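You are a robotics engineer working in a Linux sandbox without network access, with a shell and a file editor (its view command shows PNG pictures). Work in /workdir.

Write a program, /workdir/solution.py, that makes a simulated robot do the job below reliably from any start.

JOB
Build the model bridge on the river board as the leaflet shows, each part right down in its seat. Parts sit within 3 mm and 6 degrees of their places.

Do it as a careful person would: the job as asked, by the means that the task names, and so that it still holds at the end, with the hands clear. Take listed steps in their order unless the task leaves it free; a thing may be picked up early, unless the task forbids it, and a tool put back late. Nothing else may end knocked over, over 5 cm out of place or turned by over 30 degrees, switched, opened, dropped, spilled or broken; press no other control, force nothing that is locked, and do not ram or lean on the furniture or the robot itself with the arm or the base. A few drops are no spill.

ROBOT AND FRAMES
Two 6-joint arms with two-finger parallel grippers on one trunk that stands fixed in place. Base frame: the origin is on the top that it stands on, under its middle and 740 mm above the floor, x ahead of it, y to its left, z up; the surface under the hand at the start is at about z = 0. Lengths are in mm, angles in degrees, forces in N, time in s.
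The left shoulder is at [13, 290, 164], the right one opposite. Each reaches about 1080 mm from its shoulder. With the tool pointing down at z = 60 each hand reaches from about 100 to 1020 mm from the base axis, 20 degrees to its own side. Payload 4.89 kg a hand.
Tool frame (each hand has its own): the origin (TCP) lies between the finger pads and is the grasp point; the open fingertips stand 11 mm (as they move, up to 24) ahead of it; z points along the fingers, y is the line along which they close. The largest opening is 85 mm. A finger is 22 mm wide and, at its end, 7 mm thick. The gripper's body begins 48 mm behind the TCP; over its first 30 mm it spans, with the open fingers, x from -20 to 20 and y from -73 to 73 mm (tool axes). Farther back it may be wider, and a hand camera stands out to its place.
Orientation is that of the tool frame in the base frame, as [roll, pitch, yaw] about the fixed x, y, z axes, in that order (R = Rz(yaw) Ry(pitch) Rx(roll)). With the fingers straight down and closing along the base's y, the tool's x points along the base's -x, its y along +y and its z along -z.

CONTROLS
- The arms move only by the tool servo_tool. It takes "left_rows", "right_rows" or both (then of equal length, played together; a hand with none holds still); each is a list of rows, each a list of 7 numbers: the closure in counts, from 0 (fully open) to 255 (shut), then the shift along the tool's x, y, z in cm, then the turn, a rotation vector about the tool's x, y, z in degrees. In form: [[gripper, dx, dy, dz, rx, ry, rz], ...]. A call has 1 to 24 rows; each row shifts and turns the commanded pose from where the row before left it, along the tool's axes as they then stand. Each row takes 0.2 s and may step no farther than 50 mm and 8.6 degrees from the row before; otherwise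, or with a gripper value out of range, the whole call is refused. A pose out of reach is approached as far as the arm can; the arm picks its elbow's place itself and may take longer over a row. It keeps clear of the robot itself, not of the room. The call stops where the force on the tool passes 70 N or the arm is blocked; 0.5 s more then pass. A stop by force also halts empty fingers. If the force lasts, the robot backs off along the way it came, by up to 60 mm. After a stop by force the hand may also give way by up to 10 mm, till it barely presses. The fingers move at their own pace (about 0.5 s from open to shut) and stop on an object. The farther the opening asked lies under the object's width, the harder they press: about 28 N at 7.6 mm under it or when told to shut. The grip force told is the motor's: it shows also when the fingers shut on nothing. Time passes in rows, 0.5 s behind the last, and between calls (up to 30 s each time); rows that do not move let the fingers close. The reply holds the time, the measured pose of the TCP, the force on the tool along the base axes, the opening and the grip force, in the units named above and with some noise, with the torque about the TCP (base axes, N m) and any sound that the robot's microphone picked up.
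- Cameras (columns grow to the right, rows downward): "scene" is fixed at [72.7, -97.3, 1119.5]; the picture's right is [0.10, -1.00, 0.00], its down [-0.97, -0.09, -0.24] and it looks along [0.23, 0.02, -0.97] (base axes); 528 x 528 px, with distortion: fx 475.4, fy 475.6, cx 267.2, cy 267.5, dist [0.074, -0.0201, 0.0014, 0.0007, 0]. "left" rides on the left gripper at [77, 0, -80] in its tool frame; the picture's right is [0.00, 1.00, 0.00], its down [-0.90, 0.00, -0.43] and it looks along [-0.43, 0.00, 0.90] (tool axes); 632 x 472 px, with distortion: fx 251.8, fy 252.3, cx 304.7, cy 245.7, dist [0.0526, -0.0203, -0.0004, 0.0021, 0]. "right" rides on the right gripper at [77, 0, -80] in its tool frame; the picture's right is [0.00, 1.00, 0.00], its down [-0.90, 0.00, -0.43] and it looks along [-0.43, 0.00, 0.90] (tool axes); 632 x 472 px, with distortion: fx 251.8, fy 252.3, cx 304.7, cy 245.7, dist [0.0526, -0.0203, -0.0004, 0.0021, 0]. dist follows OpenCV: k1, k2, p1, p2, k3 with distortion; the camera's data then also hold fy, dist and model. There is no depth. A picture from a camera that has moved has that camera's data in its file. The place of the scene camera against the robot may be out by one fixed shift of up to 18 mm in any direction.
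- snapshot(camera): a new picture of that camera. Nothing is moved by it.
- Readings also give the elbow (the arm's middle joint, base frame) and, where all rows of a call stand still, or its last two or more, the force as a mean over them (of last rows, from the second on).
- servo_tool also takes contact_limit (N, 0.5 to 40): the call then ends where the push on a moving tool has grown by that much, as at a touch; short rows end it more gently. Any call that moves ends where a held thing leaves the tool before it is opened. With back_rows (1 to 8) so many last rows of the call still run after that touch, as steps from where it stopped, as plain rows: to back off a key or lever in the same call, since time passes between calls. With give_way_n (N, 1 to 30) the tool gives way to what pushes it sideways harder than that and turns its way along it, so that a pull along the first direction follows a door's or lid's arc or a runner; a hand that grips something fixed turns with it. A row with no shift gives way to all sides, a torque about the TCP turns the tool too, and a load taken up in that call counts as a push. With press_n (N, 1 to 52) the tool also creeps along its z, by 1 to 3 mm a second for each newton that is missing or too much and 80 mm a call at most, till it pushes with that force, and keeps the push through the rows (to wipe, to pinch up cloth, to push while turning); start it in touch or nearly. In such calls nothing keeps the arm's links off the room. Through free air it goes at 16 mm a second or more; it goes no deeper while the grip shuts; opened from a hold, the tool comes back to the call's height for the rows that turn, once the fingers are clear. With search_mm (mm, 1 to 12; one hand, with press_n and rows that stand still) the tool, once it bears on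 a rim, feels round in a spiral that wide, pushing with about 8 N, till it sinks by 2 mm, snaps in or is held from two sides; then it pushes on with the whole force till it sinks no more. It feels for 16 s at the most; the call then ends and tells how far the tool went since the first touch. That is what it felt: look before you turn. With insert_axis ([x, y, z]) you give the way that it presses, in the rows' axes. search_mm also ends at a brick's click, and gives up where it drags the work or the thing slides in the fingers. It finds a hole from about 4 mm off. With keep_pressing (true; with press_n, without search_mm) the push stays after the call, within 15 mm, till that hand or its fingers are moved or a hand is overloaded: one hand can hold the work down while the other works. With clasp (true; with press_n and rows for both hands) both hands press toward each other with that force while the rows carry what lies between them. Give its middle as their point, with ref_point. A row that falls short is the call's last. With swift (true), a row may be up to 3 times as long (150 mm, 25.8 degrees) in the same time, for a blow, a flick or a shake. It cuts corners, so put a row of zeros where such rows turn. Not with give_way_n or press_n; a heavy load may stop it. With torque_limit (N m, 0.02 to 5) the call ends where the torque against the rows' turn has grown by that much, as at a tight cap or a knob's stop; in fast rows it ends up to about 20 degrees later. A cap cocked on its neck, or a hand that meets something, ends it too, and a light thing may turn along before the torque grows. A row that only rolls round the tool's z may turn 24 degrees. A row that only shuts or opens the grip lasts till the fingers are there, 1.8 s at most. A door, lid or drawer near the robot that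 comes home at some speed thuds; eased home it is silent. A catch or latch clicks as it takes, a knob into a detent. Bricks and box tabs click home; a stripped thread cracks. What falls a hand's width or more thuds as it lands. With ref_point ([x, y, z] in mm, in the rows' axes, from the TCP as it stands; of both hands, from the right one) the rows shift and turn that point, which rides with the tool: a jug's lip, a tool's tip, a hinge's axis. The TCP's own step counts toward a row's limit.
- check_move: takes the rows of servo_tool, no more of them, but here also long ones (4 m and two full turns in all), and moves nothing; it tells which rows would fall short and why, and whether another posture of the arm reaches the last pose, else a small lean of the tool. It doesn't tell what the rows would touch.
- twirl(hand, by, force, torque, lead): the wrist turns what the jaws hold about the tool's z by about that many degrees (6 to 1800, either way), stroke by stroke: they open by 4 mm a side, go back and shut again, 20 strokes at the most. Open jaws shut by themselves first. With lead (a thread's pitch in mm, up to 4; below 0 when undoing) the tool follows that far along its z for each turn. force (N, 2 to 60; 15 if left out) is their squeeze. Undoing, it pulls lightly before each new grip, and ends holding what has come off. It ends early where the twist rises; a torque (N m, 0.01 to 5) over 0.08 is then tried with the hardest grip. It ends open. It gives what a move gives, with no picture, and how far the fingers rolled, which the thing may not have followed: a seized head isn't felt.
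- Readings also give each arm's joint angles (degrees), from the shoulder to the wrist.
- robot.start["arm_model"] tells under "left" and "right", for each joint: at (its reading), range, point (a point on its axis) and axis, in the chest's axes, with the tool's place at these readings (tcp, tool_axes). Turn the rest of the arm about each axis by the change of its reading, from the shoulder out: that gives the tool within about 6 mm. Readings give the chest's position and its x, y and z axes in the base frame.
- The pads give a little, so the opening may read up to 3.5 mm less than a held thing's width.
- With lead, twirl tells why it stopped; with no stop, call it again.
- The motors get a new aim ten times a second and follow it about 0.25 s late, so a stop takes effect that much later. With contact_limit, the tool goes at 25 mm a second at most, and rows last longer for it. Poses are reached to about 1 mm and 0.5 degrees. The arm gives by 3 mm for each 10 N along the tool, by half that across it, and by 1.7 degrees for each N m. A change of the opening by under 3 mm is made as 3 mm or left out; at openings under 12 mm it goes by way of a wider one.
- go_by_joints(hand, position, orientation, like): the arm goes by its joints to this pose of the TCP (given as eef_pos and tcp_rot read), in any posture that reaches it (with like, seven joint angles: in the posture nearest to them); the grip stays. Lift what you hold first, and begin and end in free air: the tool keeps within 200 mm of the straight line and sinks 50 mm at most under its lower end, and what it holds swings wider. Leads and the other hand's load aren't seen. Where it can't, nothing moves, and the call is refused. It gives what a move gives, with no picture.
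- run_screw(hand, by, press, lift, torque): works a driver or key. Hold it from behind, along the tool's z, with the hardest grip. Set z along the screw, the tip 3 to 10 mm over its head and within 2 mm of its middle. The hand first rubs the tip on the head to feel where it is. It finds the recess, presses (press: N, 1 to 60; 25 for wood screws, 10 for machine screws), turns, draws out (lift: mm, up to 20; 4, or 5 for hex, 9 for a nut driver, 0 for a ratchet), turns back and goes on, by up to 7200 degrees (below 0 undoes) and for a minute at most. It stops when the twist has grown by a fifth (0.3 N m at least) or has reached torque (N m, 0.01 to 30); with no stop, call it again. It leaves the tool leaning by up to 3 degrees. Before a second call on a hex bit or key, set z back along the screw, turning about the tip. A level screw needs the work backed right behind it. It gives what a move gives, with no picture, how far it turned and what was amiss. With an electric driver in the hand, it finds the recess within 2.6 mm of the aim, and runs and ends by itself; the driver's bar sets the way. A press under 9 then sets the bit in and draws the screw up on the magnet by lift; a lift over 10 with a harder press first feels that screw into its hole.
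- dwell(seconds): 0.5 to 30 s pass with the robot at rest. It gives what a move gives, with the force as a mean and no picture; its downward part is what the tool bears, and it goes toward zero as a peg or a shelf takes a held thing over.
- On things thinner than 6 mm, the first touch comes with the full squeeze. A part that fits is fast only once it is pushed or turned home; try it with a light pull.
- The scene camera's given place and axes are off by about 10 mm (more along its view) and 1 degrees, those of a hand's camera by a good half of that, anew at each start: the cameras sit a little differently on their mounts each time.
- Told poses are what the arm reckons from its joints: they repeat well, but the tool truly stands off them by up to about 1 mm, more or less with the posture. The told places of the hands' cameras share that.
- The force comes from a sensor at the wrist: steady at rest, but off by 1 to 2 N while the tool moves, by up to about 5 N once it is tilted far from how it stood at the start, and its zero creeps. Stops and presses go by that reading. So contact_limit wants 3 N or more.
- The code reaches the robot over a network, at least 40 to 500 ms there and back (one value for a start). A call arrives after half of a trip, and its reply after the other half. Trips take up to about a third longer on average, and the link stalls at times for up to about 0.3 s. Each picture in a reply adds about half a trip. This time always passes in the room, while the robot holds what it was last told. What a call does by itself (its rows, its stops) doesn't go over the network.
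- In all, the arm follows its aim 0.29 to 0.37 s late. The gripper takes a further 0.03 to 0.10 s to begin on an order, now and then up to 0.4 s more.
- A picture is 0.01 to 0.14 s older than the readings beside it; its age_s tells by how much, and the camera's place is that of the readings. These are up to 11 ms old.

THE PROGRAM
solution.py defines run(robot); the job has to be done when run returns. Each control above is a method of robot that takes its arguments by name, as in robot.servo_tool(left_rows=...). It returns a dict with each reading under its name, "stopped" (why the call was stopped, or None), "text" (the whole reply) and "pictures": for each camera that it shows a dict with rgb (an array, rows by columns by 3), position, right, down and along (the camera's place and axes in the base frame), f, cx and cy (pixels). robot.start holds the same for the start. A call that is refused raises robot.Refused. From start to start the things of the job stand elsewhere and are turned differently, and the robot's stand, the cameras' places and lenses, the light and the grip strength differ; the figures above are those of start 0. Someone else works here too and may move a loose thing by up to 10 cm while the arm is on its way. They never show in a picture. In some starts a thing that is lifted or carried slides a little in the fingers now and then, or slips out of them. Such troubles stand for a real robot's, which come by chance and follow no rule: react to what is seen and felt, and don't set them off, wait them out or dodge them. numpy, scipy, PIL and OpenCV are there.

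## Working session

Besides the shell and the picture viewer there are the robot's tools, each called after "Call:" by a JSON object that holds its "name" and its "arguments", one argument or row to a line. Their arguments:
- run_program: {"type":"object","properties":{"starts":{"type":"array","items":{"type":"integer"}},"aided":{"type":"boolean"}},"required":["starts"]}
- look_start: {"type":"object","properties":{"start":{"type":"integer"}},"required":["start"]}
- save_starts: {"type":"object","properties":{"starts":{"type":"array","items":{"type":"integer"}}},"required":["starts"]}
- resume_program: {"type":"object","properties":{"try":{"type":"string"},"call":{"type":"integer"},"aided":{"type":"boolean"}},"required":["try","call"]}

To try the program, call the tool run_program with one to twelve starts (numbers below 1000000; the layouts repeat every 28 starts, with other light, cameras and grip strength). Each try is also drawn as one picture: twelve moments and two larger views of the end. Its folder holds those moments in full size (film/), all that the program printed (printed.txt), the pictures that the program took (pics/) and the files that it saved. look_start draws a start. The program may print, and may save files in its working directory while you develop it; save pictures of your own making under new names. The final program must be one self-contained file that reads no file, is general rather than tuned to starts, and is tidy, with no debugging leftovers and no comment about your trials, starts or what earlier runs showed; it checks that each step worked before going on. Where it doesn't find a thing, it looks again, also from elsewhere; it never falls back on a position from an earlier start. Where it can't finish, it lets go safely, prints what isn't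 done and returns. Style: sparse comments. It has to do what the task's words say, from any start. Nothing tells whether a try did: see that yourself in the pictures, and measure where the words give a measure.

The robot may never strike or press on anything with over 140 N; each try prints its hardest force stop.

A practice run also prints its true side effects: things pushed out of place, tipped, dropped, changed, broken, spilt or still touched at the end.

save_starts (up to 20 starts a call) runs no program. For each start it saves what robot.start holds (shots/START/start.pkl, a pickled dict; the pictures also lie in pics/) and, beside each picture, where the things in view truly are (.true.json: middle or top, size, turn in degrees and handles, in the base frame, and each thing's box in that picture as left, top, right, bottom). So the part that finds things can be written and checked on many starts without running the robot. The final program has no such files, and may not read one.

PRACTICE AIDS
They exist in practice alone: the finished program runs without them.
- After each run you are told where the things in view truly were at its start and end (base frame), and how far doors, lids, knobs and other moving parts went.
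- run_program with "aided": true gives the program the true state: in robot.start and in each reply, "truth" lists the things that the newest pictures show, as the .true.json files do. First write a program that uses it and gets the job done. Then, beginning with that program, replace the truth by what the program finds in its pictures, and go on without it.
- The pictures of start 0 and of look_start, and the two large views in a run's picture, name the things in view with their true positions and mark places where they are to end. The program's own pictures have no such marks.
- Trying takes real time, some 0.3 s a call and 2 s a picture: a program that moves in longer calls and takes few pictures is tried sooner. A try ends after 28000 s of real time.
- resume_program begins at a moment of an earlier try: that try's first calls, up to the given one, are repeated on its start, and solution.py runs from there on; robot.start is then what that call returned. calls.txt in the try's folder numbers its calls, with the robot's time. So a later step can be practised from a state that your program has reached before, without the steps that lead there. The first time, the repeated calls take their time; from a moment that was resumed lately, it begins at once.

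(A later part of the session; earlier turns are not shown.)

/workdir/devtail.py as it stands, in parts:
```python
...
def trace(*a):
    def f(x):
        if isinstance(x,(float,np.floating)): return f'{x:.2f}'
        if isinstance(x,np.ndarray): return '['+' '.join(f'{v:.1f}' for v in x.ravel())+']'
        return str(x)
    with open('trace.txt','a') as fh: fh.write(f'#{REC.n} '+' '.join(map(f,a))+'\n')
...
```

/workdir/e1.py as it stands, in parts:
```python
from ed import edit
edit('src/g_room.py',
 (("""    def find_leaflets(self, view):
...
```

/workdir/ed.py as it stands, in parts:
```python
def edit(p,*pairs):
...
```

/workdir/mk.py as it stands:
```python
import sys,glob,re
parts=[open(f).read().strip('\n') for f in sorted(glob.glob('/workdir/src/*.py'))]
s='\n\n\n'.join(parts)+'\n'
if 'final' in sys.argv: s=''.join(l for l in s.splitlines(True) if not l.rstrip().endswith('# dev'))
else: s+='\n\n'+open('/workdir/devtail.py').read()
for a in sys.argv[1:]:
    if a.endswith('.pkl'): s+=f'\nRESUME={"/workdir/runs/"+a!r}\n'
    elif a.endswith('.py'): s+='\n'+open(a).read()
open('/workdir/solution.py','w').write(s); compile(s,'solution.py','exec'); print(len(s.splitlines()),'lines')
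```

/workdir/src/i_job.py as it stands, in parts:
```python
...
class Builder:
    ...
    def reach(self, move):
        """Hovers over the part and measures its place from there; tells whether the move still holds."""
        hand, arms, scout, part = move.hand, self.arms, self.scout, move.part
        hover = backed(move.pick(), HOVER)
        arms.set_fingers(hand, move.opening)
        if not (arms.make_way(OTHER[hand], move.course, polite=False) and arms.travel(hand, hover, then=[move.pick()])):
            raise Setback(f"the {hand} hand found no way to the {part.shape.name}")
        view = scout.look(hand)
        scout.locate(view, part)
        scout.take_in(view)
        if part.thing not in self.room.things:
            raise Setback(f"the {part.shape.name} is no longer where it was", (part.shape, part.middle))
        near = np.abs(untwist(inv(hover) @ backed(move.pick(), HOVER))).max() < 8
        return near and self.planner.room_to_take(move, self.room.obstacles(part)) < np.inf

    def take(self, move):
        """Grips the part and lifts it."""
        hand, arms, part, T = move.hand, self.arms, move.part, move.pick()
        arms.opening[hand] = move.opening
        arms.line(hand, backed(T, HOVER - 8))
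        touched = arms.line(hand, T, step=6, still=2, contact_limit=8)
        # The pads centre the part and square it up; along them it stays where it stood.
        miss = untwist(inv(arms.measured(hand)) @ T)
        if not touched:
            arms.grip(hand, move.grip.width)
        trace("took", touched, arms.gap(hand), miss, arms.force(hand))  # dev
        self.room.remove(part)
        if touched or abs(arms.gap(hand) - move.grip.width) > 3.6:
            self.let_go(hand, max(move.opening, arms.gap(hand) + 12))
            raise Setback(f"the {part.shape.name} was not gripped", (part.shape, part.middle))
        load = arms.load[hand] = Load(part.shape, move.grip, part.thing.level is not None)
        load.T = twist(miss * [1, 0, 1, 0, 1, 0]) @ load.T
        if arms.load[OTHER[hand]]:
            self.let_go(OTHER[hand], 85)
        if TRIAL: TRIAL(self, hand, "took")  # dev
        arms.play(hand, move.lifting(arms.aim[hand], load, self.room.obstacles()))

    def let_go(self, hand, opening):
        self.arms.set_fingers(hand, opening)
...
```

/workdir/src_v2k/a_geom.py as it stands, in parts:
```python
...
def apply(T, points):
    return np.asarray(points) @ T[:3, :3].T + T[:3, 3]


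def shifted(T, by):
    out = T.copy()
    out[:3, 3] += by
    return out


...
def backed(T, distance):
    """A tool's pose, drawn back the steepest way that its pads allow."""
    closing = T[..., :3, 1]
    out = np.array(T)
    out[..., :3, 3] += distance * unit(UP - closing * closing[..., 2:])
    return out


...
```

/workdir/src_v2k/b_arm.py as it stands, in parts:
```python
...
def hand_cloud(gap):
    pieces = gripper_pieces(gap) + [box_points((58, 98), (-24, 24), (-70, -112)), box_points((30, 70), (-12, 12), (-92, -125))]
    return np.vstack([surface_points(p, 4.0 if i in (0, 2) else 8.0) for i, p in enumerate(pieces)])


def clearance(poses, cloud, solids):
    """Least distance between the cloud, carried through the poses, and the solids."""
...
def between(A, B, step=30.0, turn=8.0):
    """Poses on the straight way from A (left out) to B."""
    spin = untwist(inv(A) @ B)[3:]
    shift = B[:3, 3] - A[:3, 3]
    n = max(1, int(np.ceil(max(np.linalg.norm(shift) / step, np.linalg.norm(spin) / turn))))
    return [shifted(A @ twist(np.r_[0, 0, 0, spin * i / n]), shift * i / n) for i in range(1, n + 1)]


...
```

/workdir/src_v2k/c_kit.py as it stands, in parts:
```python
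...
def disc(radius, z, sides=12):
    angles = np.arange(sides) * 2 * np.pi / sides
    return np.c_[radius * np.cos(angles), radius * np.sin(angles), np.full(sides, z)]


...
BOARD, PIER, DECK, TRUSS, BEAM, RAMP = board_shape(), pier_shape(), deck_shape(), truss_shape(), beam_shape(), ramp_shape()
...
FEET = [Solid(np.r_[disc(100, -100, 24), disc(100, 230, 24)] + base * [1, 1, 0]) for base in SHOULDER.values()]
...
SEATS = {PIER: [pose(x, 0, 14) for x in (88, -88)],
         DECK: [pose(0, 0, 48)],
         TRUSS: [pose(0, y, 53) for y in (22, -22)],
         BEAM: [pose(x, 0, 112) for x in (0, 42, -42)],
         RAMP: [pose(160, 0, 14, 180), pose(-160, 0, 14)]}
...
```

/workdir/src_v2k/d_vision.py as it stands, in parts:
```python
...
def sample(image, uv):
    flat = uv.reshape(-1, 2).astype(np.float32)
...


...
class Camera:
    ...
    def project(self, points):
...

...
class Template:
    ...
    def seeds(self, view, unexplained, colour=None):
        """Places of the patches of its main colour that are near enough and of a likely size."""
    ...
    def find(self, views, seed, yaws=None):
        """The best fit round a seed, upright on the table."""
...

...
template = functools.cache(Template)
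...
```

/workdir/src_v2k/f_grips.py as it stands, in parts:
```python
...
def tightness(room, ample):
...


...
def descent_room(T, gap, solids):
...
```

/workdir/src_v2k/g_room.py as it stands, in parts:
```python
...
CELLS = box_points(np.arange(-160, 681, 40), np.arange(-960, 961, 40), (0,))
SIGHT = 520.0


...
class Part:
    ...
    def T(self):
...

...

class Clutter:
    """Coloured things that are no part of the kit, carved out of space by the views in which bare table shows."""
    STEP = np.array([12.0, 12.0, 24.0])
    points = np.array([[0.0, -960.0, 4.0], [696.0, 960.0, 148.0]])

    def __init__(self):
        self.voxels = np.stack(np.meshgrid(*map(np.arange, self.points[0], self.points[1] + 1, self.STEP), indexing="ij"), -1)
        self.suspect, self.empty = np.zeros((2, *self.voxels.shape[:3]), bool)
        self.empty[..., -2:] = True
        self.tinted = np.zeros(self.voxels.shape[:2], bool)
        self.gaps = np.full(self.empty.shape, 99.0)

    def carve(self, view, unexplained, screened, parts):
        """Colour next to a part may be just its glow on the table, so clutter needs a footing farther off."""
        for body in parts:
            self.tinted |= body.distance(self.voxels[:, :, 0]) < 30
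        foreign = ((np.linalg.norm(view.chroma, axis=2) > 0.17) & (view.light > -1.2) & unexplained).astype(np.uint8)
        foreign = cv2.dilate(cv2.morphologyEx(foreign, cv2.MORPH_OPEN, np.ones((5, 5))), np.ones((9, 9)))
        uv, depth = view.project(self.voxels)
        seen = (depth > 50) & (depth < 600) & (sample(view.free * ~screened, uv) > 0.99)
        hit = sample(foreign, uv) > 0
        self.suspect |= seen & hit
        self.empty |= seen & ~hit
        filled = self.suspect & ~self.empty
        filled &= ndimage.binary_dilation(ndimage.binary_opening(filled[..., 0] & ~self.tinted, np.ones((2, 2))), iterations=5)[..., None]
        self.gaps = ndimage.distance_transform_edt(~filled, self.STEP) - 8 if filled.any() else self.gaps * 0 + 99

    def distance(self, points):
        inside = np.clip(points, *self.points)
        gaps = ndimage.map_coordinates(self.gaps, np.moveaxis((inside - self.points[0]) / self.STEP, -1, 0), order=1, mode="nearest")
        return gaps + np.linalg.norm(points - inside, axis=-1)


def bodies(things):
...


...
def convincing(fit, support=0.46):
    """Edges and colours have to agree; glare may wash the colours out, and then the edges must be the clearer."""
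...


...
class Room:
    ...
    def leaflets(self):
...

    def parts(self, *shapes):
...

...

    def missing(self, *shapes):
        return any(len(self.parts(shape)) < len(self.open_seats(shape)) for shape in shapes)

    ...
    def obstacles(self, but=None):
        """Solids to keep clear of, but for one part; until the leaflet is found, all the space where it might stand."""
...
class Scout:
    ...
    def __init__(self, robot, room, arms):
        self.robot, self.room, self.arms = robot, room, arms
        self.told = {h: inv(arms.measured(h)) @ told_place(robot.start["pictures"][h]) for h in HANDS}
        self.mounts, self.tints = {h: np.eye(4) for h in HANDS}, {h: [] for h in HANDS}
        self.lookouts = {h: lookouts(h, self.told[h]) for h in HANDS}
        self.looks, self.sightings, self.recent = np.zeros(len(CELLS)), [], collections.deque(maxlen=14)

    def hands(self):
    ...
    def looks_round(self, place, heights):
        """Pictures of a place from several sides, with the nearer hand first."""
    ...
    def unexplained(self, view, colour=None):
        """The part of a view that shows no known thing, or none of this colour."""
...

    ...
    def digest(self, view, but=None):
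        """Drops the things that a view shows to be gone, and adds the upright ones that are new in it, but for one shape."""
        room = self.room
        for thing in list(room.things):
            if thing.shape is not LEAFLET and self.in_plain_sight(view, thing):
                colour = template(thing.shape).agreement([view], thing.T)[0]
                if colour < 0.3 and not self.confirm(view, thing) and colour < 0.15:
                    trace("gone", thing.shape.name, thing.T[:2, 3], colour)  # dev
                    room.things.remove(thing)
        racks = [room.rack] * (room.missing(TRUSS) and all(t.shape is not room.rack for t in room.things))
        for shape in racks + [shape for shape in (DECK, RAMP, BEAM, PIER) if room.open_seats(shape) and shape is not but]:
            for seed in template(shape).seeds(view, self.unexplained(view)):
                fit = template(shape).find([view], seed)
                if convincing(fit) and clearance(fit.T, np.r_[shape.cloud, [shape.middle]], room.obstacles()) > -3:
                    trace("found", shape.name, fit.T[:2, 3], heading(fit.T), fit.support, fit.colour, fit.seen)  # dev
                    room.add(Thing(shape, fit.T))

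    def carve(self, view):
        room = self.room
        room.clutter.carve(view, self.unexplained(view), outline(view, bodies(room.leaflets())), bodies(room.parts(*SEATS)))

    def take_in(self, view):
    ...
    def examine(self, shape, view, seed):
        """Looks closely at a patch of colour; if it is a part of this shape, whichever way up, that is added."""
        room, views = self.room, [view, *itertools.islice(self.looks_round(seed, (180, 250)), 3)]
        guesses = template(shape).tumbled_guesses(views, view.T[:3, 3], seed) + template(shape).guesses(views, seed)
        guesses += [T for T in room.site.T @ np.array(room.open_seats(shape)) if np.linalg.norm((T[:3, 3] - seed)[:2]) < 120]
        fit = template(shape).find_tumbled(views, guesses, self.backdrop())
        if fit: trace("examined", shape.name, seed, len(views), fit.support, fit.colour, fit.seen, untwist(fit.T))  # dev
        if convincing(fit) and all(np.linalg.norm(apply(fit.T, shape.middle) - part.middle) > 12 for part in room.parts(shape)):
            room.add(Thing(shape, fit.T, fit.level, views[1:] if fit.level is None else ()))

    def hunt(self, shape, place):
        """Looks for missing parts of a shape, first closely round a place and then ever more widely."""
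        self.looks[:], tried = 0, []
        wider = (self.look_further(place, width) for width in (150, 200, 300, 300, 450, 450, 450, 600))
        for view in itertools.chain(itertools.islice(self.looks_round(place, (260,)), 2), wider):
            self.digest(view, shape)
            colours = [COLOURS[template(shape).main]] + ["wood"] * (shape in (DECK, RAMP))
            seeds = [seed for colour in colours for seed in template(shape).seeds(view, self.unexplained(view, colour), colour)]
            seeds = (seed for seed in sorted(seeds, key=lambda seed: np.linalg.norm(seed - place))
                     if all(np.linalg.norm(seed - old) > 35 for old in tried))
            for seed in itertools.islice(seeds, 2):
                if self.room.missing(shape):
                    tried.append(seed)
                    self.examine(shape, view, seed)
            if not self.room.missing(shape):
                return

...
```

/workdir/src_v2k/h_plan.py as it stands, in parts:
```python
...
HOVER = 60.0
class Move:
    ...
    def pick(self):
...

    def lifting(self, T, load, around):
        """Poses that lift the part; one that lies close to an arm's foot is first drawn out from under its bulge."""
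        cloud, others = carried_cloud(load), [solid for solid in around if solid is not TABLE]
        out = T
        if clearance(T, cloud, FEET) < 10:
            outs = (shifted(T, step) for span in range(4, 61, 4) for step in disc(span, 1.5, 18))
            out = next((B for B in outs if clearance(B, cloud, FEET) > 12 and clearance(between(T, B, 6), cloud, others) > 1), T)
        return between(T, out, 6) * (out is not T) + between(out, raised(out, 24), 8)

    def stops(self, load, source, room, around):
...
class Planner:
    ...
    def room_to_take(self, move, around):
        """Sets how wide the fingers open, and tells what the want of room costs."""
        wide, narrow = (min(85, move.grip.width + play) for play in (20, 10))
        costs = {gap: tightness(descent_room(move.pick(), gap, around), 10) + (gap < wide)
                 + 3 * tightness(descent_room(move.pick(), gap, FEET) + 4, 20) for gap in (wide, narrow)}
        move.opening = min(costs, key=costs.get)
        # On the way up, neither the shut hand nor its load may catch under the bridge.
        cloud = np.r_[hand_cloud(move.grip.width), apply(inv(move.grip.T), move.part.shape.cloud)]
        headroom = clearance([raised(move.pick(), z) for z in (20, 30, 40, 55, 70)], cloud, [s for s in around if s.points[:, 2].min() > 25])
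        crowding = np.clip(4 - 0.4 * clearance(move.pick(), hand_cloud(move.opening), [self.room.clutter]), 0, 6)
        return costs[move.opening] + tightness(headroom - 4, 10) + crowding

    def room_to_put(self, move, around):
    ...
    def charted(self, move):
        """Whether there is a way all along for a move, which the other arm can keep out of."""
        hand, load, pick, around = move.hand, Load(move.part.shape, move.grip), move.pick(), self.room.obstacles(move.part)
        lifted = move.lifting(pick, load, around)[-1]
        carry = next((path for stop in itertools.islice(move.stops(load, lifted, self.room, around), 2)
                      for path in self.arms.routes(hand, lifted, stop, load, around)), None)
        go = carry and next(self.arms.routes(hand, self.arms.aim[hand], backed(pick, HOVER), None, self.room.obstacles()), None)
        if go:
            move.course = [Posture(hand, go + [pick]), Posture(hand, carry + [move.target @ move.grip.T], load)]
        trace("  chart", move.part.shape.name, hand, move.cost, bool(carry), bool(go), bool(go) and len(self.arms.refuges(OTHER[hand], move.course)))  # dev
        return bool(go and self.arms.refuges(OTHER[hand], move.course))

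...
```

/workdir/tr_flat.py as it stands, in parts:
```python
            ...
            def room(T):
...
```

```bash
cd /workdir && export OMP_NUM_THREADS=1 OPENBLAS_NUM_THREADS=1 && cp -r src src_v2l && cat > e.py <<'E'
from ed import edit
s=open('src/g_room.py').read()
a=s.index('class Clutter:'); b=s.index('    def distance(self, points):')
s=s[:a]+'''class Clutter:
    """Things that are no part of the kit: coloured patches on the table, and the space round them until bare table shows through it."""
    STEP = np.array([12.0, 12.0, 24.0])
    points = np.array([[0.0, -960.0, 4.0], [696.0, 960.0, 148.0]])

    def __init__(self):
        self.voxels = np.stack(np.meshgrid(*map(np.arange, self.points[0], self.points[1] + 1, self.STEP), indexing="ij"), -1)
        self.empty = self.voxels[..., 2] > 110
        self.coloured, self.excused = np.zeros((2, *self.voxels.shape[:2]), bool)
        self.gaps = np.full(self.empty.shape, 99.0)

    def carve(self, view, unexplained, screened, known):
        """Colour next to a known body may be just its glow on the table, so clutter needs a footing farther off."""
        for body in known:
            self.excused |= body.distance(self.voxels[:, :, 0]) < 30
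        uv, depth = view.project(self.voxels)
        seen = (depth > 50) & (depth < 600) & (sample(view.free * ~screened, uv) > 0.99)

        def hits(mask):
            mask = cv2.morphologyEx((mask & unexplained).astype(np.uint8), cv2.MORPH_OPEN, np.ones((5, 5)))
            return sample(cv2.dilate(mask, np.ones((9, 9))), uv) > 0

        a, b = cv2.split(view.chroma)
        vivid, dark, pale = np.hypot(a, b) > 0.17, view.light < -1.2, (np.abs(a - 0.65 * b) > 0.04) | (view.light > 0.45)
        self.coloured |= (seen & hits(vivid & ~dark))[..., 0]
        self.empty |= seen & ~hits(vivid | dark | pale)
        footing = ndimage.binary_opening(self.coloured & ~self.empty[..., 0] & ~self.excused, np.ones((2, 2)))
        filled = ~self.empty & ndimage.binary_dilation(footing, iterations=5)[..., None]
        outside, inside = (ndimage.distance_transform_edt(mask, self.STEP) for mask in (~filled, filled))
        self.gaps = np.where(filled, 4 - inside, outside - 8 if filled.any() else 99.0)

'''+s[b:]
open('src/g_room.py','w').write(s)
edit('src/g_room.py',
('SIGHT = 520.0\n','SIGHT, STATION = 520.0, 700.0\n'),
('''bodies(room.leaflets())), bodies(room.parts(*SEATS)))
''','''bodies(room.leaflets())), bodies(room.parts(*SEATS)) + FEET)

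    def size_up(self, move):
        """Looks from several sides at clutter that may be in the way of a grip, once for each place; tells whether it did."""
        points = apply(move.pick(), hand_cloud(move.opening))
        gaps = self.room.clutter.distance(points)
        place = points[gaps.argmin()] * [1, 1, 0]
        if gaps.min() > 8 or any(np.linalg.norm(place - old) < 70 for old in self.sized_up):
            return False
        self.sized_up.append(place)
        for view in itertools.islice(self.looks_round(place, (240,)), 3):
            self.carve(view)
        trace("sized up", place, gaps.min(), self.room.clutter.distance(points).min())  # dev
        return True
'''),
('''        self.looks, self.sightings, self.recent = np.zeros(len(CELLS)), [], collections.deque(maxlen=14)
''','''        self.looks, self.sightings, self.sized_up, self.recent = np.zeros(len(CELLS)), [], [], collections.deque(maxlen=14)
'''),
('''            for seed in template(shape).seeds(view, self.unexplained(view)):
                fit = template(shape).find([view], seed)
                if convincing(fit) and clearance(fit.T, np.r_[shape.cloud, [shape.middle]], room.obstacles()) > -3:
''','''            for seed in filter(room.is_near, template(shape).seeds(view, self.unexplained(view))):
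                fit = template(shape).find([view], seed)
                # Half of the deck looks much like a ramp.
                rival = fit and shape is RAMP and room.missing(DECK) and template(DECK).find([view], seed)
                if not fit or not convincing(fit, 0.76 - 0.3 * fit.seen) or rival and rival.support > 0.36:
                    continue
                if clearance(fit.T, np.r_[shape.cloud, [shape.middle]], room.obstacles()) > -3:
'''),
('''    def missing(self, *shapes):
''','''    def is_near(self, place):
        """Whether a place belongs to this station; what lies farther off is someone else's."""
        return np.linalg.norm(place - self.site.T[:3, 3]) < STATION

    def missing(self, *shapes):
'''),
('''        if convincing(fit) and all(np.linalg.norm(apply(fit.T, shape.middle) - part.middle) > 12 for part in room.parts(shape)):
''','''        borne = convincing(fit) and clearance(fit.T, shape.cloud, room.obstacles() + FEET) < 6
        if borne and all(np.linalg.norm(apply(fit.T, shape.middle) - part.middle) > 12 for part in room.parts(shape)):
'''),
('''                     if all(np.linalg.norm(seed - old) > 35 for old in tried))
''','''                     if self.room.is_near(seed) and all(np.linalg.norm(seed - old) > 35 for old in tried))
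'''),
)
edit('src/h_plan.py',
('''    def lifting(self, T, load, around):
''','''    def lifting(self, T, load, around, clutter):
'''),
('''            outs = (shifted(T, step) for span in range(4, 61, 4) for step in disc(span, 1.5, 18))
            out = next((B for B in outs if clearance(B, cloud, FEET) > 12 and clearance(between(T, B, 6), cloud, others) > 1), T)
''','''            outs = (shifted(T, step) for span in range(4, 61, 4) for step in disc(span, 1.5, 18))
            outs = (B for B in outs if clearance(B, cloud, FEET) > 12 and clearance(between(T, B, 6), cloud, others) > 1)
            out = max(itertools.islice(outs, 12), key=lambda B: min(2, clearance(B, cloud, [clutter])), default=T)
'''),
('''                 + 3 * tightness(descent_room(move.pick(), gap, FEET) + 4, 20) for gap in (wide, narrow)}
''','''                 + 3 * tightness(descent_room(move.pick(), gap, FEET) + 4, 20)
                 + max(10 - descent_room(move.pick(), gap, [self.room.clutter]), 0) ** 2 / 25 for gap in (wide, narrow)}
'''),
('''        crowding = np.clip(4 - 0.4 * clearance(move.pick(), hand_cloud(move.opening), [self.room.clutter]), 0, 6)
        return costs[move.opening] + tightness(headroom - 4, 10) + crowding
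''','''        return costs[move.opening] + tightness(headroom - 4, 10)
'''),
('move.lifting(pick, load, around)[-1]','move.lifting(pick, load, around, self.room.clutter)[-1]'),
)
edit('src/i_job.py',
('load, self.room.obstacles()))\n\n    def let_go','load, self.room.obstacles(), self.room.clutter))\n\n    def let_go'),
('''        hover = backed(move.pick(), HOVER)
        arms.set_fingers''','''        hover = backed(move.pick(), HOVER)
        if scout.size_up(move):
            return False
        arms.set_fingers'''),
('''self.room.obstacles(part)) < np.inf

''','''self.room.obstacles(part)) < np.inf and not scout.size_up(move)

'''),
)
E
python e.py && grep -n "lifting\|\.tinted\|suspect" src/*.py devtail.py simplan.py | cut -c1-170; python mk.py; cat simplan.py | head -60
```

```text
src/h_plan.py:16:    def lifting(self, T, load, around, clutter):
src/h_plan.py:121:        lifted = move.lifting(pick, load, around, self.room.clutter)[-1]
src/i_job.py:56:        arms.play(hand, move.lifting(arms.aim[hand], load, self.room.obstacles(), self.room.clutter))
devtail.py:52:    if not hasattr(b.room.clutter,'tinted'): b.room.clutter.tinted=np.zeros(b.room.clutter.voxels.shape[:2],bool)
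simplan.py:36:    arms.line(h,m.pick()); room.remove(m.part); load=arms.load[h]=Load(m.part.shape,m.grip); ps=m.lifting(arms.aim[h],load,room.obstacles()); arms.play(h,ps
2434 lines
exec(open('/workdir/rp.py').read())
import sys,io,contextlib
class Kin:
    Refused=RuntimeError
    def __init__(s,st): s.start={k:v for k,v in st.items() if k!='pictures'}; s.r=dict(s.start); s.rows=0; s.T={h:pose(*st[h+'_eef_pos'],*st[h+'_tcp_rot'][::-1]) for h in HANDS}
    def servo_tool(s,**kw):
        for h in HANDS:
            for r in kw.get(h+'_rows',[]): s.T[h]=s.T[h]@twist(np.array(r[1:])*[10,10,10,1,1,1]); s.rows+=1
            s.r[h+'_eef_pos']=s.T[h][:3,3]; s.r[h+'_tcp_rot']=Rotation.from_matrix(s.T[h][:3,:3]).as_euler('xyz',degrees=True)
        s.r['stopped']=None; return dict(s.r)
    def check_move(s,**kw): return {'text':''}
class Sc:
    def hands(s): return HANDS
def world(i):
    room=Room(); tr=truth(i); trs=[]
    for t in tr:
        sh=NAMES.get(t['name'])
        if sh in (PIER,DECK,BEAM,RAMP): room.add(Thing(sh,tpose(t)))
        if sh is BOARD: room.site=Thing(BOARD,tpose(t))
        if sh is LEAFLET: room.things.append(Thing(LEAFLET,pose(*t['centre'][:2],0,wrap(t['yaw']+90,180))))
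        if sh is TRUSS: trs.append(tpose(t))
    room.add(Thing(RACK,pose(*np.mean([T[:2,3] for T in trs],0),0,heading(trs[0]))))
    if not room.leaflets(): room.things.append(Thing(LEAFLET,pose(room.site.T[0,3]+335,room.site.T[1,3])))
    rng=np.random.default_rng(i)
    for sh in (PIER,BEAM,RAMP):
        while room.missing(sh):
            T=pose(rng.uniform(60,450),room.site.T[1,3]+(1 if sh is PIER else -1)*rng.uniform(150,480),0,rng.uniform(0,360))
            if clearance(T,sh.cloud,[s for s in room.obstacles() if s is not TABLE])>35 and min(np.linalg.norm((T[:3,3]-S)[:2]) for S in SHOULDER.values())>140: room.add(Thing(sh,T))
    arms=Arms(Kin(start(i)),room)
    for h in HANDS: arms.rise(h,325)
    return room,arms,Planner(room,arms,Sc())
def execute(room,arms,m):
    h=m.hand
    free=arms.make_way(OTHER[h],m.course,False)
    if not(free and arms.travel(h,backed(m.pick(),HOVER),then=[m.pick()])): return 'NOREACH'+str(free)
    arms.line(h,m.pick()); room.remove(m.part); load=arms.load[h]=Load(m.part.shape,m.grip); ps=m.lifting(arms.aim[h],load,room.obstacles()); arms.play(h,ps); arms.drawn=getattr(arms,"drawn",0)+(len(ps)>4)
    ok=any(arms.travel(h,s,then=[m.target@inv(load.T)]) for s in m.stops(load,arms.aim[h],room,room.obstacles()))
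    if not ok: return 'NOCARRY'
    arms.line(h,m.target@inv(load.T)); arms.load[h]=None
    if m.seat is None: room.add(Thing(load.shape,m.target))
    else: room.set_built(room.built+[(load.shape,m.seat)])
    arms.line(h,backed(arms.aim[h],HOVER))
def play(room,arms,pl,verbose=False):
    out=[]
    for _ in range(18):
        sh=next((s for s in SEATS if room.open_seats(s)),None)
        if not sh: return out+['DONE']
        t=time.time()
        with contextlib.redirect_stdout(sys.stdout if verbose else io.StringIO()): m=pl.next_move(sh)
        if not m: return out+['NOMOVE '+sh.name+f'({time.time()-t:.0f}s)']
        r=execute(room,arms,m); t=time.time()-t
        out.append(f"{m.part.shape.name[0]}{m.hand[0].upper()}{m.cost:.0f}"+('' if m.seat is not None else f'>{m.target[:2,3].round()}l{lean(m.target):.0f}')+(f'({t:.0f}s)' if t>3 else ''))
        if r: return out+[r]
    return out
if __name__=='__main__':
    for i in [int(a) for a in sys.argv[1:] if a.isdigit()] or range(28):
        room,arms,pl=world(i); t=time.time()
        print(i,{s.name:len(room.parts(s)) for s in SEATS if room.missing(s)} or '',' '.join(play(room,arms,pl,'v' in sys.argv)),f'{time.time()-t:.0f}s rows',arms.robot.rows,'drawn',arms.drawn,flush=True)
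```

```bash
cd /workdir && sed -i "/hasattr(b.room.clutter,'tinted')/d" devtail.py && sed -i "s/m.lifting(arms.aim\[h\],load,room.obstacles())/m.lifting(arms.aim[h],load,room.obstacles(),room.clutter)/" simplan.py && export OMP_NUM_THREADS=1 OPENBLAS_NUM_THREADS=1 && timeout 300 python simplan.py 18 19 9 2>&1 | cut -c1-200; python mk.py; python -m pyflakes solution.py 2>/dev/null | head
```

```text
18  pL2 pL2 dL2 tL2 tL2 bL2 bR2 bL3 rR1 rL4>[160.  80.]l0 rL1 DONE 7s rows 474 drawn 0
19  pL1 pR2 dR5(4s) tL2 tL2 bR2 bR2 bR2 rR2 rL2 DONE 7s rows 517 drawn 1
9  pL1 pL2 dL2 tL2 tL2 bR2 bR2 bL2 rR2 rR6(4s) DONE 8s rows 493 drawn 0
2433 lines
```

Call:
{"name": "run_program", "arguments": {
  "starts": [158,156,159,177,172,183,171,167,162,179,186,184]
}}

```text
start 158: the program ran to its end; ended at 610 s after 311 calls; force stops 0; side effects: none; picture: runs/047_start158/film.png
truly, at the start (base frame, mm): river board middle [294.0, 33.0, 10.0], turned -89.0 degrees; bridge pier middle [400.0, 486.0, 23.0], turned -2.0 degrees; road ramp middle [138.0, 45.0, 24.0], turned -79.0 degrees; bridge pier middle [447.0, 351.0, 23.0], turned 133.0 degrees; road ramp middle [140.0, -171.0, 24.0], turned 79.0 degrees; road deck middle [269.0, 353.0, 7.0], turned -1.0 degrees; bridge truss middle [417.0, 2.0, 48.0], turned -92.0 degrees; bridge truss middle [461.0, 0.0, 48.0], turned -92.0 degrees; cross beam middle [449.0, 177.0, 10.0], turned -157.0 degrees; cross beam middle [226.0, -306.0, 10.0], turned -167.0 degrees; cross beam middle [404.0, -256.0, 10.0], turned 163.0 degrees; leaflet middle [597.0, 17.0, 133.0], turned -91.0 degrees; truss holder middle [439.0, 1.0, 13.0], turned -92.0 degrees
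truly, at the end (base frame, mm): river board middle [294.0, 33.0, 10.0], turned -90.0 degrees; bridge pier middle [293.0, 121.0, 37.0], turned -89.0 degrees; road ramp middle [293.0, 192.0, 38.0], turned -89.0 degrees; bridge pier middle [295.0, -55.0, 37.0], turned 91.0 degrees; road ramp middle [295.0, -126.0, 38.0], turned 91.0 degrees; road deck middle [295.0, 32.0, 55.0], turned -90.0 degrees; bridge truss middle [273.0, 32.0, 89.0], turned -90.0 degrees; bridge truss middle [317.0, 32.0, 89.0], turned -90.0 degrees; cross beam middle [294.0, 74.0, 122.0], turned -89.0 degrees; cross beam middle [295.0, 32.0, 122.0], turned -89.0 degrees; cross beam middle [295.0, -10.0, 122.0], turned 91.0 degrees; truss holder middle [439.0, 1.0, 13.0], turned -92.0 degrees; leaflet middle [597.0, 17.0, 133.0], turned -91.0 degrees
The bridge is built.

start 156: the program ran to its end; ended at 499 s after 287 calls; force stops 0; side effects: none; picture: runs/047_start156/film.png
truly, at the start (base frame, mm): river board middle [243.0, 106.0, 10.0], turned -88.0 degrees; bridge pier middle [368.0, 221.0, 23.0], turned -154.0 degrees; road ramp middle [100.0, -147.0, 24.0], turned -130.0 degrees; bridge pier middle [129.0, 276.0, 23.0], turned -161.0 degrees; road ramp middle [204.0, -275.0, 24.0], turned -148.0 degrees; road deck middle [370.0, 495.0, 7.0], turned 2.0 degrees; bridge truss middle [357.0, -18.0, 48.0], turned -104.0 degrees; bridge truss middle [399.0, -29.0, 48.0], turned -104.0 degrees; cross beam middle [134.0, 59.0, 10.0], turned -36.0 degrees; cross beam middle [335.0, -271.0, 10.0], turned 89.0 degrees; cross beam middle [300.0, -197.0, 10.0], turned -28.0 degrees; leaflet middle [552.0, 150.0, 133.0], turned -90.0 degrees; truss holder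 middle [378.0, -23.0, 13.0], turned -104.0 degrees
truly, at the end (base frame, mm): river board middle [243.0, 107.0, 10.0], turned -89.0 degrees; bridge pier middle [241.0, 195.0, 37.0], turned -89.0 degrees; road ramp middle [239.0, 266.0, 38.0], turned -88.0 degrees; bridge pier middle [246.0, 19.0, 37.0], turned -89.0 degrees; road ramp middle [247.0, -53.0, 38.0], turned 92.0 degrees; road deck middle [244.0, 107.0, 55.0], turned 91.0 degrees; bridge truss middle [222.0, 106.0, 89.0], turned -89.0 degrees; bridge truss middle [266.0, 107.0, 89.0], turned -89.0 degrees; cross beam middle [243.0, 149.0, 122.0], turned -89.0 degrees; cross beam middle [245.0, 65.0, 122.0], turned 91.0 degrees; cross beam middle [244.0, 107.0, 122.0], turned -89.0 degrees; truss holder middle [378.0, -23.0, 13.0], turned -104.0 degrees; leaflet middle [552.0, 150.0, 133.0], turned -90.0 degrees
The bridge is built.

start 159: the program ran to its end; ended at 514 s after 301 calls; force stops 0; side effects: none; picture: runs/047_start159/film.png
truly, at the start (base frame, mm): river board middle [268.0, 54.0, 10.0], turned -97.0 degrees; bridge pier middle [410.0, 189.0, 23.0], turned -97.0 degrees; road ramp middle [525.0, -234.0, 24.0], turned -27.0 degrees; bridge pier middle [221.0, 333.0, 23.0], turned 89.0 degrees; road ramp middle [287.0, -423.0, 24.0], turned 180.0 degrees; road deck middle [224.0, 449.0, 7.0], turned 178.0 degrees; bridge truss middle [395.0, 18.0, 48.0], turned -89.0 degrees; bridge truss middle [439.0, 19.0, 48.0], turned -89.0 degrees; cross beam middle [310.0, -256.0, 10.0], turned -137.0 degrees; cross beam middle [410.0, -191.0, 10.0], turned -41.0 degrees; cross beam middle [402.0, -307.0, 10.0], turned 32.0 degrees; truss holder middle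 [417.0, 18.0, 13.0], turned -89.0 degrees; leaflet middle [596.0, 83.0, 133.0], turned -89.0 degrees
truly, at the end (base frame, mm): river board middle [269.0, 54.0, 10.0], turned -97.0 degrees; bridge pier middle [280.0, 142.0, 37.0], turned -97.0 degrees; road ramp middle [249.0, -104.0, 38.0], turned 83.0 degrees; bridge pier middle [258.0, -33.0, 37.0], turned 83.0 degrees; road ramp middle [288.0, 213.0, 38.0], turned -97.0 degrees; road deck middle [269.0, 54.0, 55.0], turned -97.0 degrees; bridge truss middle [247.0, 56.0, 89.0], turned -97.0 degrees; bridge truss middle [291.0, 51.0, 89.0], turned -97.0 degrees; cross beam middle [264.0, 12.0, 122.0], turned -96.0 degrees; cross beam middle [274.0, 95.0, 122.0], turned -96.0 degrees; cross beam middle [269.0, 54.0, 122.0], turned 84.0 degrees; truss holder middle [402.0, 19.0, 13.0], turned -90.0 degrees; leaflet middle [596.0, 83.0, 133.0], turned -89.0 degrees
The bridge is built.

start 177: the program ran to its end; ended at 498 s after 286 calls; force stops 0; side effects: none; picture: runs/047_start177/film.png
truly, at the start (base frame, mm): river board middle [297.0, 23.0, 10.0], turned -91.0 degrees; road ramp middle [117.0, 36.0, 24.0], turned 56.0 degrees; bridge pier middle [415.0, 185.0, 23.0], turned -151.0 degrees; road ramp middle [526.0, -331.0, 24.0], turned 5.0 degrees; road deck middle [325.0, 457.0, 7.0], turned -3.0 degrees; bridge truss middle [399.0, -12.0, 48.0], turned -84.0 degrees; bridge truss middle [443.0, -7.0, 48.0], turned -84.0 degrees; cross beam middle [245.0, -307.0, 10.0], turned 89.0 degrees; cross beam middle [430.0, -246.0, 10.0], turned -93.0 degrees; cross beam middle [321.0, -262.0, 10.0], turned 120.0 degrees; leaflet middle [598.0, -37.0, 133.0], turned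 -92.0 degrees; truss holder middle [421.0, -9.0, 13.0], turned -84.0 degrees
truly, at the end (base frame, mm): river board middle [297.0, 22.0, 10.0], turned -92.0 degrees; bridge pier middle [300.0, 110.0, 37.0], turned -92.0 degrees; road ramp middle [301.0, 182.0, 38.0], turned -91.0 degrees; bridge pier middle [295.0, -66.0, 37.0], turned -92.0 degrees; road ramp middle [292.0, -137.0, 38.0], turned 89.0 degrees; road deck middle [297.0, 22.0, 55.0], turned -92.0 degrees; bridge truss middle [275.0, 22.0, 89.0], turned -92.0 degrees; bridge truss middle [319.0, 21.0, 89.0], turned -91.0 degrees; cross beam middle [299.0, 63.0, 122.0], turned 89.0 degrees; cross beam middle [297.0, 22.0, 122.0], turned -91.0 degrees; cross beam middle [296.0, -20.0, 122.0], turned 88.0 degrees; truss holder middle [419.0, -10.0, 13.0], turned -84.0 degrees; leaflet middle [598.0, -37.0, 133.0], turned -92.0 degrees
the pier is no longer where it was
The bridge is built.

start 172: the program ran to its end; ended at 514 s after 322 calls; force stops 0; side effects: none; picture: runs/047_start172/film.png
truly, at the start (base frame, mm): river board middle [198.0, -32.0, 10.0], turned -87.0 degrees; bridge pier middle [374.0, 240.0, 23.0], turned 160.0 degrees; road ramp middle [446.0, -395.0, 24.0], turned 125.0 degrees; bridge pier middle [449.0, 330.0, 23.0], turned -65.0 degrees; road ramp middle [322.0, -337.0, 24.0], turned 176.0 degrees; road deck middle [229.0, 450.0, 7.0], turned -10.0 degrees; bridge truss middle [381.0, 17.0, 48.0], turned -69.0 degrees; bridge truss middle [422.0, 33.0, 48.0], turned -69.0 degrees; cross beam middle [343.0, 145.0, 10.0], turned -153.0 degrees; cross beam middle [301.0, -240.0, 10.0], turned -160.0 degrees; cross beam middle [418.0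, -116.0, 10.0], turned 176.0 degrees; leaflet middle [596.0, 41.0, 133.0], turned -91.0 degrees; truss holder middle [401.0, 25.0, 13.0], turned -69.0 degrees
truly, at the end (base frame, mm): river board middle [197.0, -35.0, 10.0], turned -88.0 degrees; bridge pier middle [193.0, 53.0, 37.0], turned 92.0 degrees; road ramp middle [203.0, -195.0, 38.0], turned 93.0 degrees; bridge pier middle [200.0, -123.0, 37.0], turned -88.0 degrees; road ramp middle [191.0, 125.0, 38.0], turned -87.0 degrees; road deck middle [196.0, -35.0, 55.0], turned -88.0 degrees; bridge truss middle [219.0, -33.0, 89.0], turned -88.0 degrees; bridge truss middle [174.0, -35.0, 89.0], turned -88.0 degrees; cross beam middle [195.0, 8.0, 122.0], turned -88.0 degrees; cross beam middle [198.0, -76.0, 122.0], turned -88.0 degrees; cross beam middle [196.0, -34.0, 122.0], turned 92.0 degrees; truss holder middle [401.0, 25.0, 13.0], turned -69.0 degrees
a ramp does not seem to be in its seat
The bridge is built.

start 183: the program ran to its end; ended at 495 s after 305 calls; force stops 0; side effects: none; picture: runs/047_start183/film.png
truly, at the start (base frame, mm): river board middle [204.0, 42.0, 10.0], turned -82.0 degrees; bridge pier middle [61.0, 258.0, 23.0], turned -117.0 degrees; road ramp middle [212.0, -306.0, 24.0], turned 26.0 degrees; bridge pier middle [357.0, 198.0, 23.0], turned 140.0 degrees; road ramp middle [344.0, -421.0, 24.0], turned 159.0 degrees; road deck middle [333.0, 415.0, 7.0], turned 3.0 degrees; bridge truss middle [349.0, 39.0, 48.0], turned -93.0 degrees; bridge truss middle [393.0, 37.0, 48.0], turned -93.0 degrees; cross beam middle [381.0, -136.0, 10.0], turned -57.0 degrees; cross beam middle [336.0, -329.0, 10.0], turned -47.0 degrees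; cross beam middle [380.0, -279.0, 10.0], turned 92.0 degrees; leaflet middle [532.0, -91.0, 133.0], turned -88.0 degrees; truss holder middle [371.0, 38.0, 13.0], turned -93.0 degrees
truly, at the end (base frame, mm): river board middle [205.0, 42.0, 10.0], turned -82.0 degrees; bridge pier middle [216.0, -45.0, 37.0], turned -82.0 degrees; road ramp middle [183.0, 200.0, 38.0], turned -82.0 degrees; bridge pier middle [193.0, 129.0, 37.0], turned 98.0 degrees; road ramp middle [226.0, -116.0, 38.0], turned 98.0 degrees; road deck middle [204.0, 42.0, 55.0], turned 97.0 degrees; bridge truss middle [226.0, 45.0, 89.0], turned -83.0 degrees; bridge truss middle [182.0, 39.0, 89.0], turned -83.0 degrees; cross beam middle [199.0, 83.0, 122.0], turned -82.0 degrees; cross beam middle [210.0, 0.0, 122.0], turned -82.0 degrees; cross beam middle [204.0, 41.0, 122.0], turned 98.0 degrees; truss holder middle [371.0, 38.0, 13.0], turned -93.0 degrees; leaflet middle [532.0, -91.0, 133.0], turned -88.0 degrees
the pier slipped out of the right hand
The bridge is built.

start 171: the program ran to its end; ended at 464 s after 286 calls; force stops 0; side effects: none; picture: runs/047_start171/film.png
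truly, at the start (base frame, mm): river board middle [189.0, 3.0, 10.0], turned -85.0 degrees; road ramp middle [411.0, -296.0, 24.0], turned 17.0 degrees; bridge pier middle [240.0, 352.0, 23.0], turned -123.0 degrees; road ramp middle [327.0, -454.0, 24.0], turned -171.0 degrees; road deck middle [461.0, 329.0, 7.0], turned 13.0 degrees; bridge truss middle [307.0, 47.0, 48.0], turned -85.0 degrees; bridge truss middle [351.0, 50.0, 48.0], turned -85.0 degrees; cross beam middle [328.0, -234.0, 10.0], turned 92.0 degrees; cross beam middle [373.0, -112.0, 10.0], turned -24.0 degrees; cross beam middle [316.0, -184.0, 10.0], turned -107.0 degrees; leaflet middle [561.0, 18.0, 133.0], turned -89.0 degrees; truss holder middle [329.0, 49.0, 13.0], turned -85.0 degrees
truly, at the end (base frame, mm): river board middle [189.0, 2.0, 10.0], turned -85.0 degrees; bridge pier middle [197.0, -85.0, 37.0], turned -85.0 degrees; road ramp middle [203.0, -157.0, 38.0], turned 95.0 degrees; bridge pier middle [181.0, 90.0, 37.0], turned -85.0 degrees; road ramp middle [174.0, 161.0, 38.0], turned -85.0 degrees; road deck middle [188.0, 2.0, 55.0], turned 95.0 degrees; bridge truss middle [166.0, 1.0, 89.0], turned -85.0 degrees; bridge truss middle [210.0, 5.0, 89.0], turned -85.0 degrees; cross beam middle [192.0, -39.0, 122.0], turned 95.0 degrees; cross beam middle [185.0, 45.0, 122.0], turned -85.0 degrees; cross beam middle [188.0, 3.0, 122.0], turned -84.0 degrees; truss holder middle [329.0, 49.0, 13.0], turned -86.0 degrees; leaflet middle [561.0, 18.0, 133.0], turned -89.0 degrees
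The bridge is built.

start 167: the program ran to its end; ended at 638 s after 381 calls; force stops 0; side effects: none; picture: runs/047_start167/film.png
truly, at the start (base frame, mm): river board middle [295.0, 31.0, 10.0], turned -90.0 degrees; bridge pier middle [427.0, 177.0, 23.0], turned 36.0 degrees; bridge pier middle [364.0, 306.0, 23.0], turned 143.0 degrees; road ramp middle [339.0, -471.0, 24.0], turned -10.0 degrees; road deck middle [296.0, 409.0, 7.0], turned -170.0 degrees; bridge truss middle [410.0, 34.0, 48.0], turned -90.0 degrees; bridge truss middle [454.0, 34.0, 48.0], turned -90.0 degrees; cross beam middle [107.0, 23.0, 10.0], turned -113.0 degrees; cross beam middle [421.0, -121.0, 10.0], turned -112.0 degrees; cross beam middle [483.0, -241.0, 10.0], turned 20.0 degrees; leaflet middle [600.0, 34.0, 133.0], turned -88.0 degrees; truss holder middle [432.0, 34.0, 13.0], turned -90.0 degrees
truly, at the end (base frame, mm): river board middle [295.0, 32.0, 10.0], turned -90.0 degrees; bridge pier middle [294.0, -56.0, 37.0], turned 90.0 degrees; road ramp middle [296.0, 192.0, 38.0], turned -90.0 degrees; bridge pier middle [295.0, 120.0, 37.0], turned 90.0 degrees; road ramp middle [294.0, -128.0, 38.0], turned 90.0 degrees; road deck middle [294.0, 32.0, 55.0], turned -90.0 degrees; bridge truss middle [316.0, 32.0, 89.0], turned -90.0 degrees; bridge truss middle [273.0, 32.0, 89.0], turned -90.0 degrees; cross beam middle [295.0, 74.0, 122.0], turned -90.0 degrees; cross beam middle [295.0, 32.0, 122.0], turned -90.0 degrees; cross beam middle [294.0, -10.0, 122.0], turned 90.0 degrees; truss holder middle [432.0, 34.0, 13.0], turned -90.0 degrees; leaflet middle [600.0, 34.0, 133.0], turned -88.0 degrees
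the ramp slipped out of the right hand
The bridge is built.

start 162: the program ran to its end; ended at 435 s after 278 calls; force stops 0; side effects: none; picture: runs/047_start162/film.png
truly, at the start (base frame, mm): river board middle [216.0, 43.0, 10.0], turned -92.0 degrees; bridge pier middle [178.0, 355.0, 23.0], turned 85.0 degrees; road ramp middle [369.0, -176.0, 24.0], turned -18.0 degrees; bridge pier middle [443.0, 312.0, 23.0], turned -100.0 degrees; road ramp middle [197.0, -380.0, 24.0], turned 16.0 degrees; road deck middle [320.0, 468.0, 7.0], turned 22.0 degrees; bridge truss middle [346.0, 113.0, 48.0], turned -119.0 degrees; bridge truss middle [384.0, 91.0, 48.0], turned -119.0 degrees; cross beam middle [464.0, -304.0, 10.0], turned -177.0 degrees; cross beam middle [409.0, -32.0, 10.0], turned -162.0 degrees; cross beam middle [387.0, -252.0, 10.0], turned 66.0 degrees; leaflet middle [560.0, 63.0, 133.0], turned -91.0 degrees; truss holder middle [365.0, 102.0, 13.0], turned -119.0 degrees
truly, at the end (base frame, mm): river board middle [218.0, 44.0, 10.0], turned -93.0 degrees; bridge pier middle [214.0, -45.0, 37.0], turned 88.0 degrees; road ramp middle [211.0, -116.0, 38.0], turned 88.0 degrees; bridge pier middle [222.0, 131.0, 37.0], turned -92.0 degrees; road ramp middle [225.0, 202.0, 38.0], turned -93.0 degrees; road deck middle [218.0, 43.0, 55.0], turned 87.0 degrees; bridge truss middle [196.0, 44.0, 89.0], turned -93.0 degrees; bridge truss middle [240.0, 42.0, 89.0], turned -93.0 degrees; cross beam middle [218.0, 43.0, 122.0], turned -93.0 degrees; cross beam middle [220.0, 85.0, 122.0], turned -93.0 degrees; cross beam middle [216.0, 1.0, 122.0], turned 87.0 degrees; truss holder middle [365.0, 102.0,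 13.0], turned -119.0 degrees; leaflet middle [560.0, 63.0, 133.0], turned -91.0 degrees
The bridge is built.

start 179: the program ran to its end; ended at 484 s after 291 calls; force stops 0; side effects: none; picture: runs/047_start179/film.png
truly, at the start (base frame, mm): river board middle [200.0, -15.0, 10.0], turned -89.0 degrees; bridge pier middle [361.0, 167.0, 23.0], turned 22.0 degrees; road ramp middle [189.0, -310.0, 24.0], turned -170.0 degrees; bridge pier middle [226.0, 282.0, 23.0], turned -50.0 degrees; road ramp middle [289.0, -453.0, 24.0], turned 159.0 degrees; road deck middle [274.0, 365.0, 7.0], turned 3.0 degrees; bridge truss middle [303.0, -24.0, 48.0], turned -83.0 degrees; bridge truss middle [347.0, -19.0, 48.0], turned -83.0 degrees; cross beam middle [504.0, -241.0, 10.0], turned 89.0 degrees; cross beam middle [372.0, -362.0, 10.0], turned 160.0 degrees; cross beam middle [361.0, -147.0, 10.0], turned 52.0 degrees; leaflet middle [557.0, 30.0, 133.0], turned -91.0 degrees; truss holder middle [325.0, -21.0, 13.0], turned -83.0 degrees
truly, at the end (base frame, mm): river board middle [200.0, -16.0, 10.0], turned -90.0 degrees; bridge pier middle [200.0, 73.0, 37.0], turned 90.0 degrees; road ramp middle [201.0, -175.0, 38.0], turned 90.0 degrees; bridge pier middle [200.0, -103.0, 37.0], turned -90.0 degrees; road ramp middle [200.0, 144.0, 38.0], turned -90.0 degrees; road deck middle [200.0, -15.0, 55.0], turned 90.0 degrees; bridge truss middle [178.0, -15.0, 89.0], turned -90.0 degrees; bridge truss middle [222.0, -15.0, 89.0], turned -90.0 degrees; cross beam middle [200.0, 27.0, 122.0], turned 90.0 degrees; cross beam middle [200.0, -57.0, 122.0], turned 90.0 degrees; cross beam middle [200.0, -15.0, 122.0], turned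 90.0 degrees; truss holder middle [325.0, -21.0, 13.0], turned -83.0 degrees; leaflet middle [557.0, 30.0, 133.0], turned -91.0 degrees
the pier is no longer where it was
The bridge is built.

start 186: the program ran to its end; ended at 490 s after 304 calls; force stops 0; side effects: none; picture: runs/047_start186/film.png
truly, at the start (base frame, mm): river board middle [294.0, 33.0, 10.0], turned -89.0 degrees; bridge pier middle [400.0, 486.0, 23.0], turned -2.0 degrees; road ramp middle [138.0, 45.0, 24.0], turned -79.0 degrees; bridge pier middle [447.0, 351.0, 23.0], turned 133.0 degrees; road ramp middle [140.0, -171.0, 24.0], turned 79.0 degrees; road deck middle [269.0, 353.0, 7.0], turned -1.0 degrees; bridge truss middle [417.0, 2.0, 48.0], turned -92.0 degrees; bridge truss middle [461.0, 0.0, 48.0], turned -92.0 degrees; cross beam middle [449.0, 177.0, 10.0], turned -157.0 degrees; cross beam middle [226.0, -306.0, 10.0], turned -167.0 degrees; cross beam middle [404.0, -256.0, 10.0], turned 163.0 degrees; leaflet middle [597.0, 17.0, 133.0], turned -91.0 degrees; truss holder middle [439.0, 1.0, 13.0], turned -92.0 degrees
truly, at the end (base frame, mm): river board middle [294.0, 33.0, 10.0], turned -89.0 degrees; bridge pier middle [293.0, 121.0, 37.0], turned -89.0 degrees; road ramp middle [291.0, 193.0, 38.0], turned -89.0 degrees; bridge pier middle [295.0, -55.0, 37.0], turned 91.0 degrees; road ramp middle [296.0, -126.0, 38.0], turned 91.0 degrees; road deck middle [294.0, 32.0, 55.0], turned 91.0 degrees; bridge truss middle [272.0, 32.0, 89.0], turned -89.0 degrees; bridge truss middle [316.0, 32.0, 89.0], turned -89.0 degrees; cross beam middle [294.0, 74.0, 122.0], turned -89.0 degrees; cross beam middle [294.0, 32.0, 122.0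], turned -89.0 degrees; cross beam middle [295.0, -10.0, 122.0], turned 91.0 degrees; truss holder middle [439.0, 1.0, 13.0], turned -92.0 degrees; leaflet middle [597.0, 17.0, 133.0], turned -91.0 degrees
The bridge is built.

start 184: the program ran to its end; ended at 478 s after 272 calls; force stops 0; side effects: none; picture: runs/047_start184/film.png
truly, at the start (base frame, mm): river board middle [243.0, 106.0, 10.0], turned -88.0 degrees; bridge pier middle [368.0, 221.0, 23.0], turned -154.0 degrees; road ramp middle [100.0, -147.0, 24.0], turned -130.0 degrees; bridge pier middle [129.0, 276.0, 23.0], turned -161.0 degrees; road ramp middle [203.0, -275.0, 24.0], turned -148.0 degrees; road deck middle [370.0, 494.0, 7.0], turned 2.0 degrees; bridge truss middle [357.0, -18.0, 48.0], turned -104.0 degrees; bridge truss middle [399.0, -29.0, 48.0], turned -104.0 degrees; cross beam middle [134.0, 59.0, 10.0], turned -36.0 degrees; cross beam middle [335.0, -271.0, 10.0], turned 89.0 degrees; cross beam middle [300.0, -197.0, 10.0], turned -28.0 degrees; leaflet middle [552.0, 150.0, 133.0], turned -90.0 degrees; truss holder middle [378.0, -24.0, 13.0], turned -104.0 degrees
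truly, at the end (base frame, mm): river board middle [243.0, 106.0, 10.0], turned -89.0 degrees; bridge pier middle [241.0, 194.0, 37.0], turned -88.0 degrees; road ramp middle [239.0, 265.0, 38.0], turned -88.0 degrees; bridge pier middle [245.0, 18.0, 37.0], turned -88.0 degrees; road ramp middle [247.0, -54.0, 38.0], turned 91.0 degrees; road deck middle [243.0, 105.0, 55.0], turned -89.0 degrees; bridge truss middle [221.0, 105.0, 89.0], turned -89.0 degrees; bridge truss middle [265.0, 106.0, 89.0], turned -89.0 degrees; cross beam middle [243.0, 147.0, 122.0], turned -89.0 degrees; cross beam middle [244.0, 64.0, 122.0], turned 91.0 degrees; cross beam middle [243.0, 105.0, 122.0], turned -88.0 degrees; truss holder middle [378.0, -23.0, 13.0], turned -104.0 degrees; leaflet middle [552.0, 150.0, 133.0], turned -90.0 degrees
The bridge is built.
```

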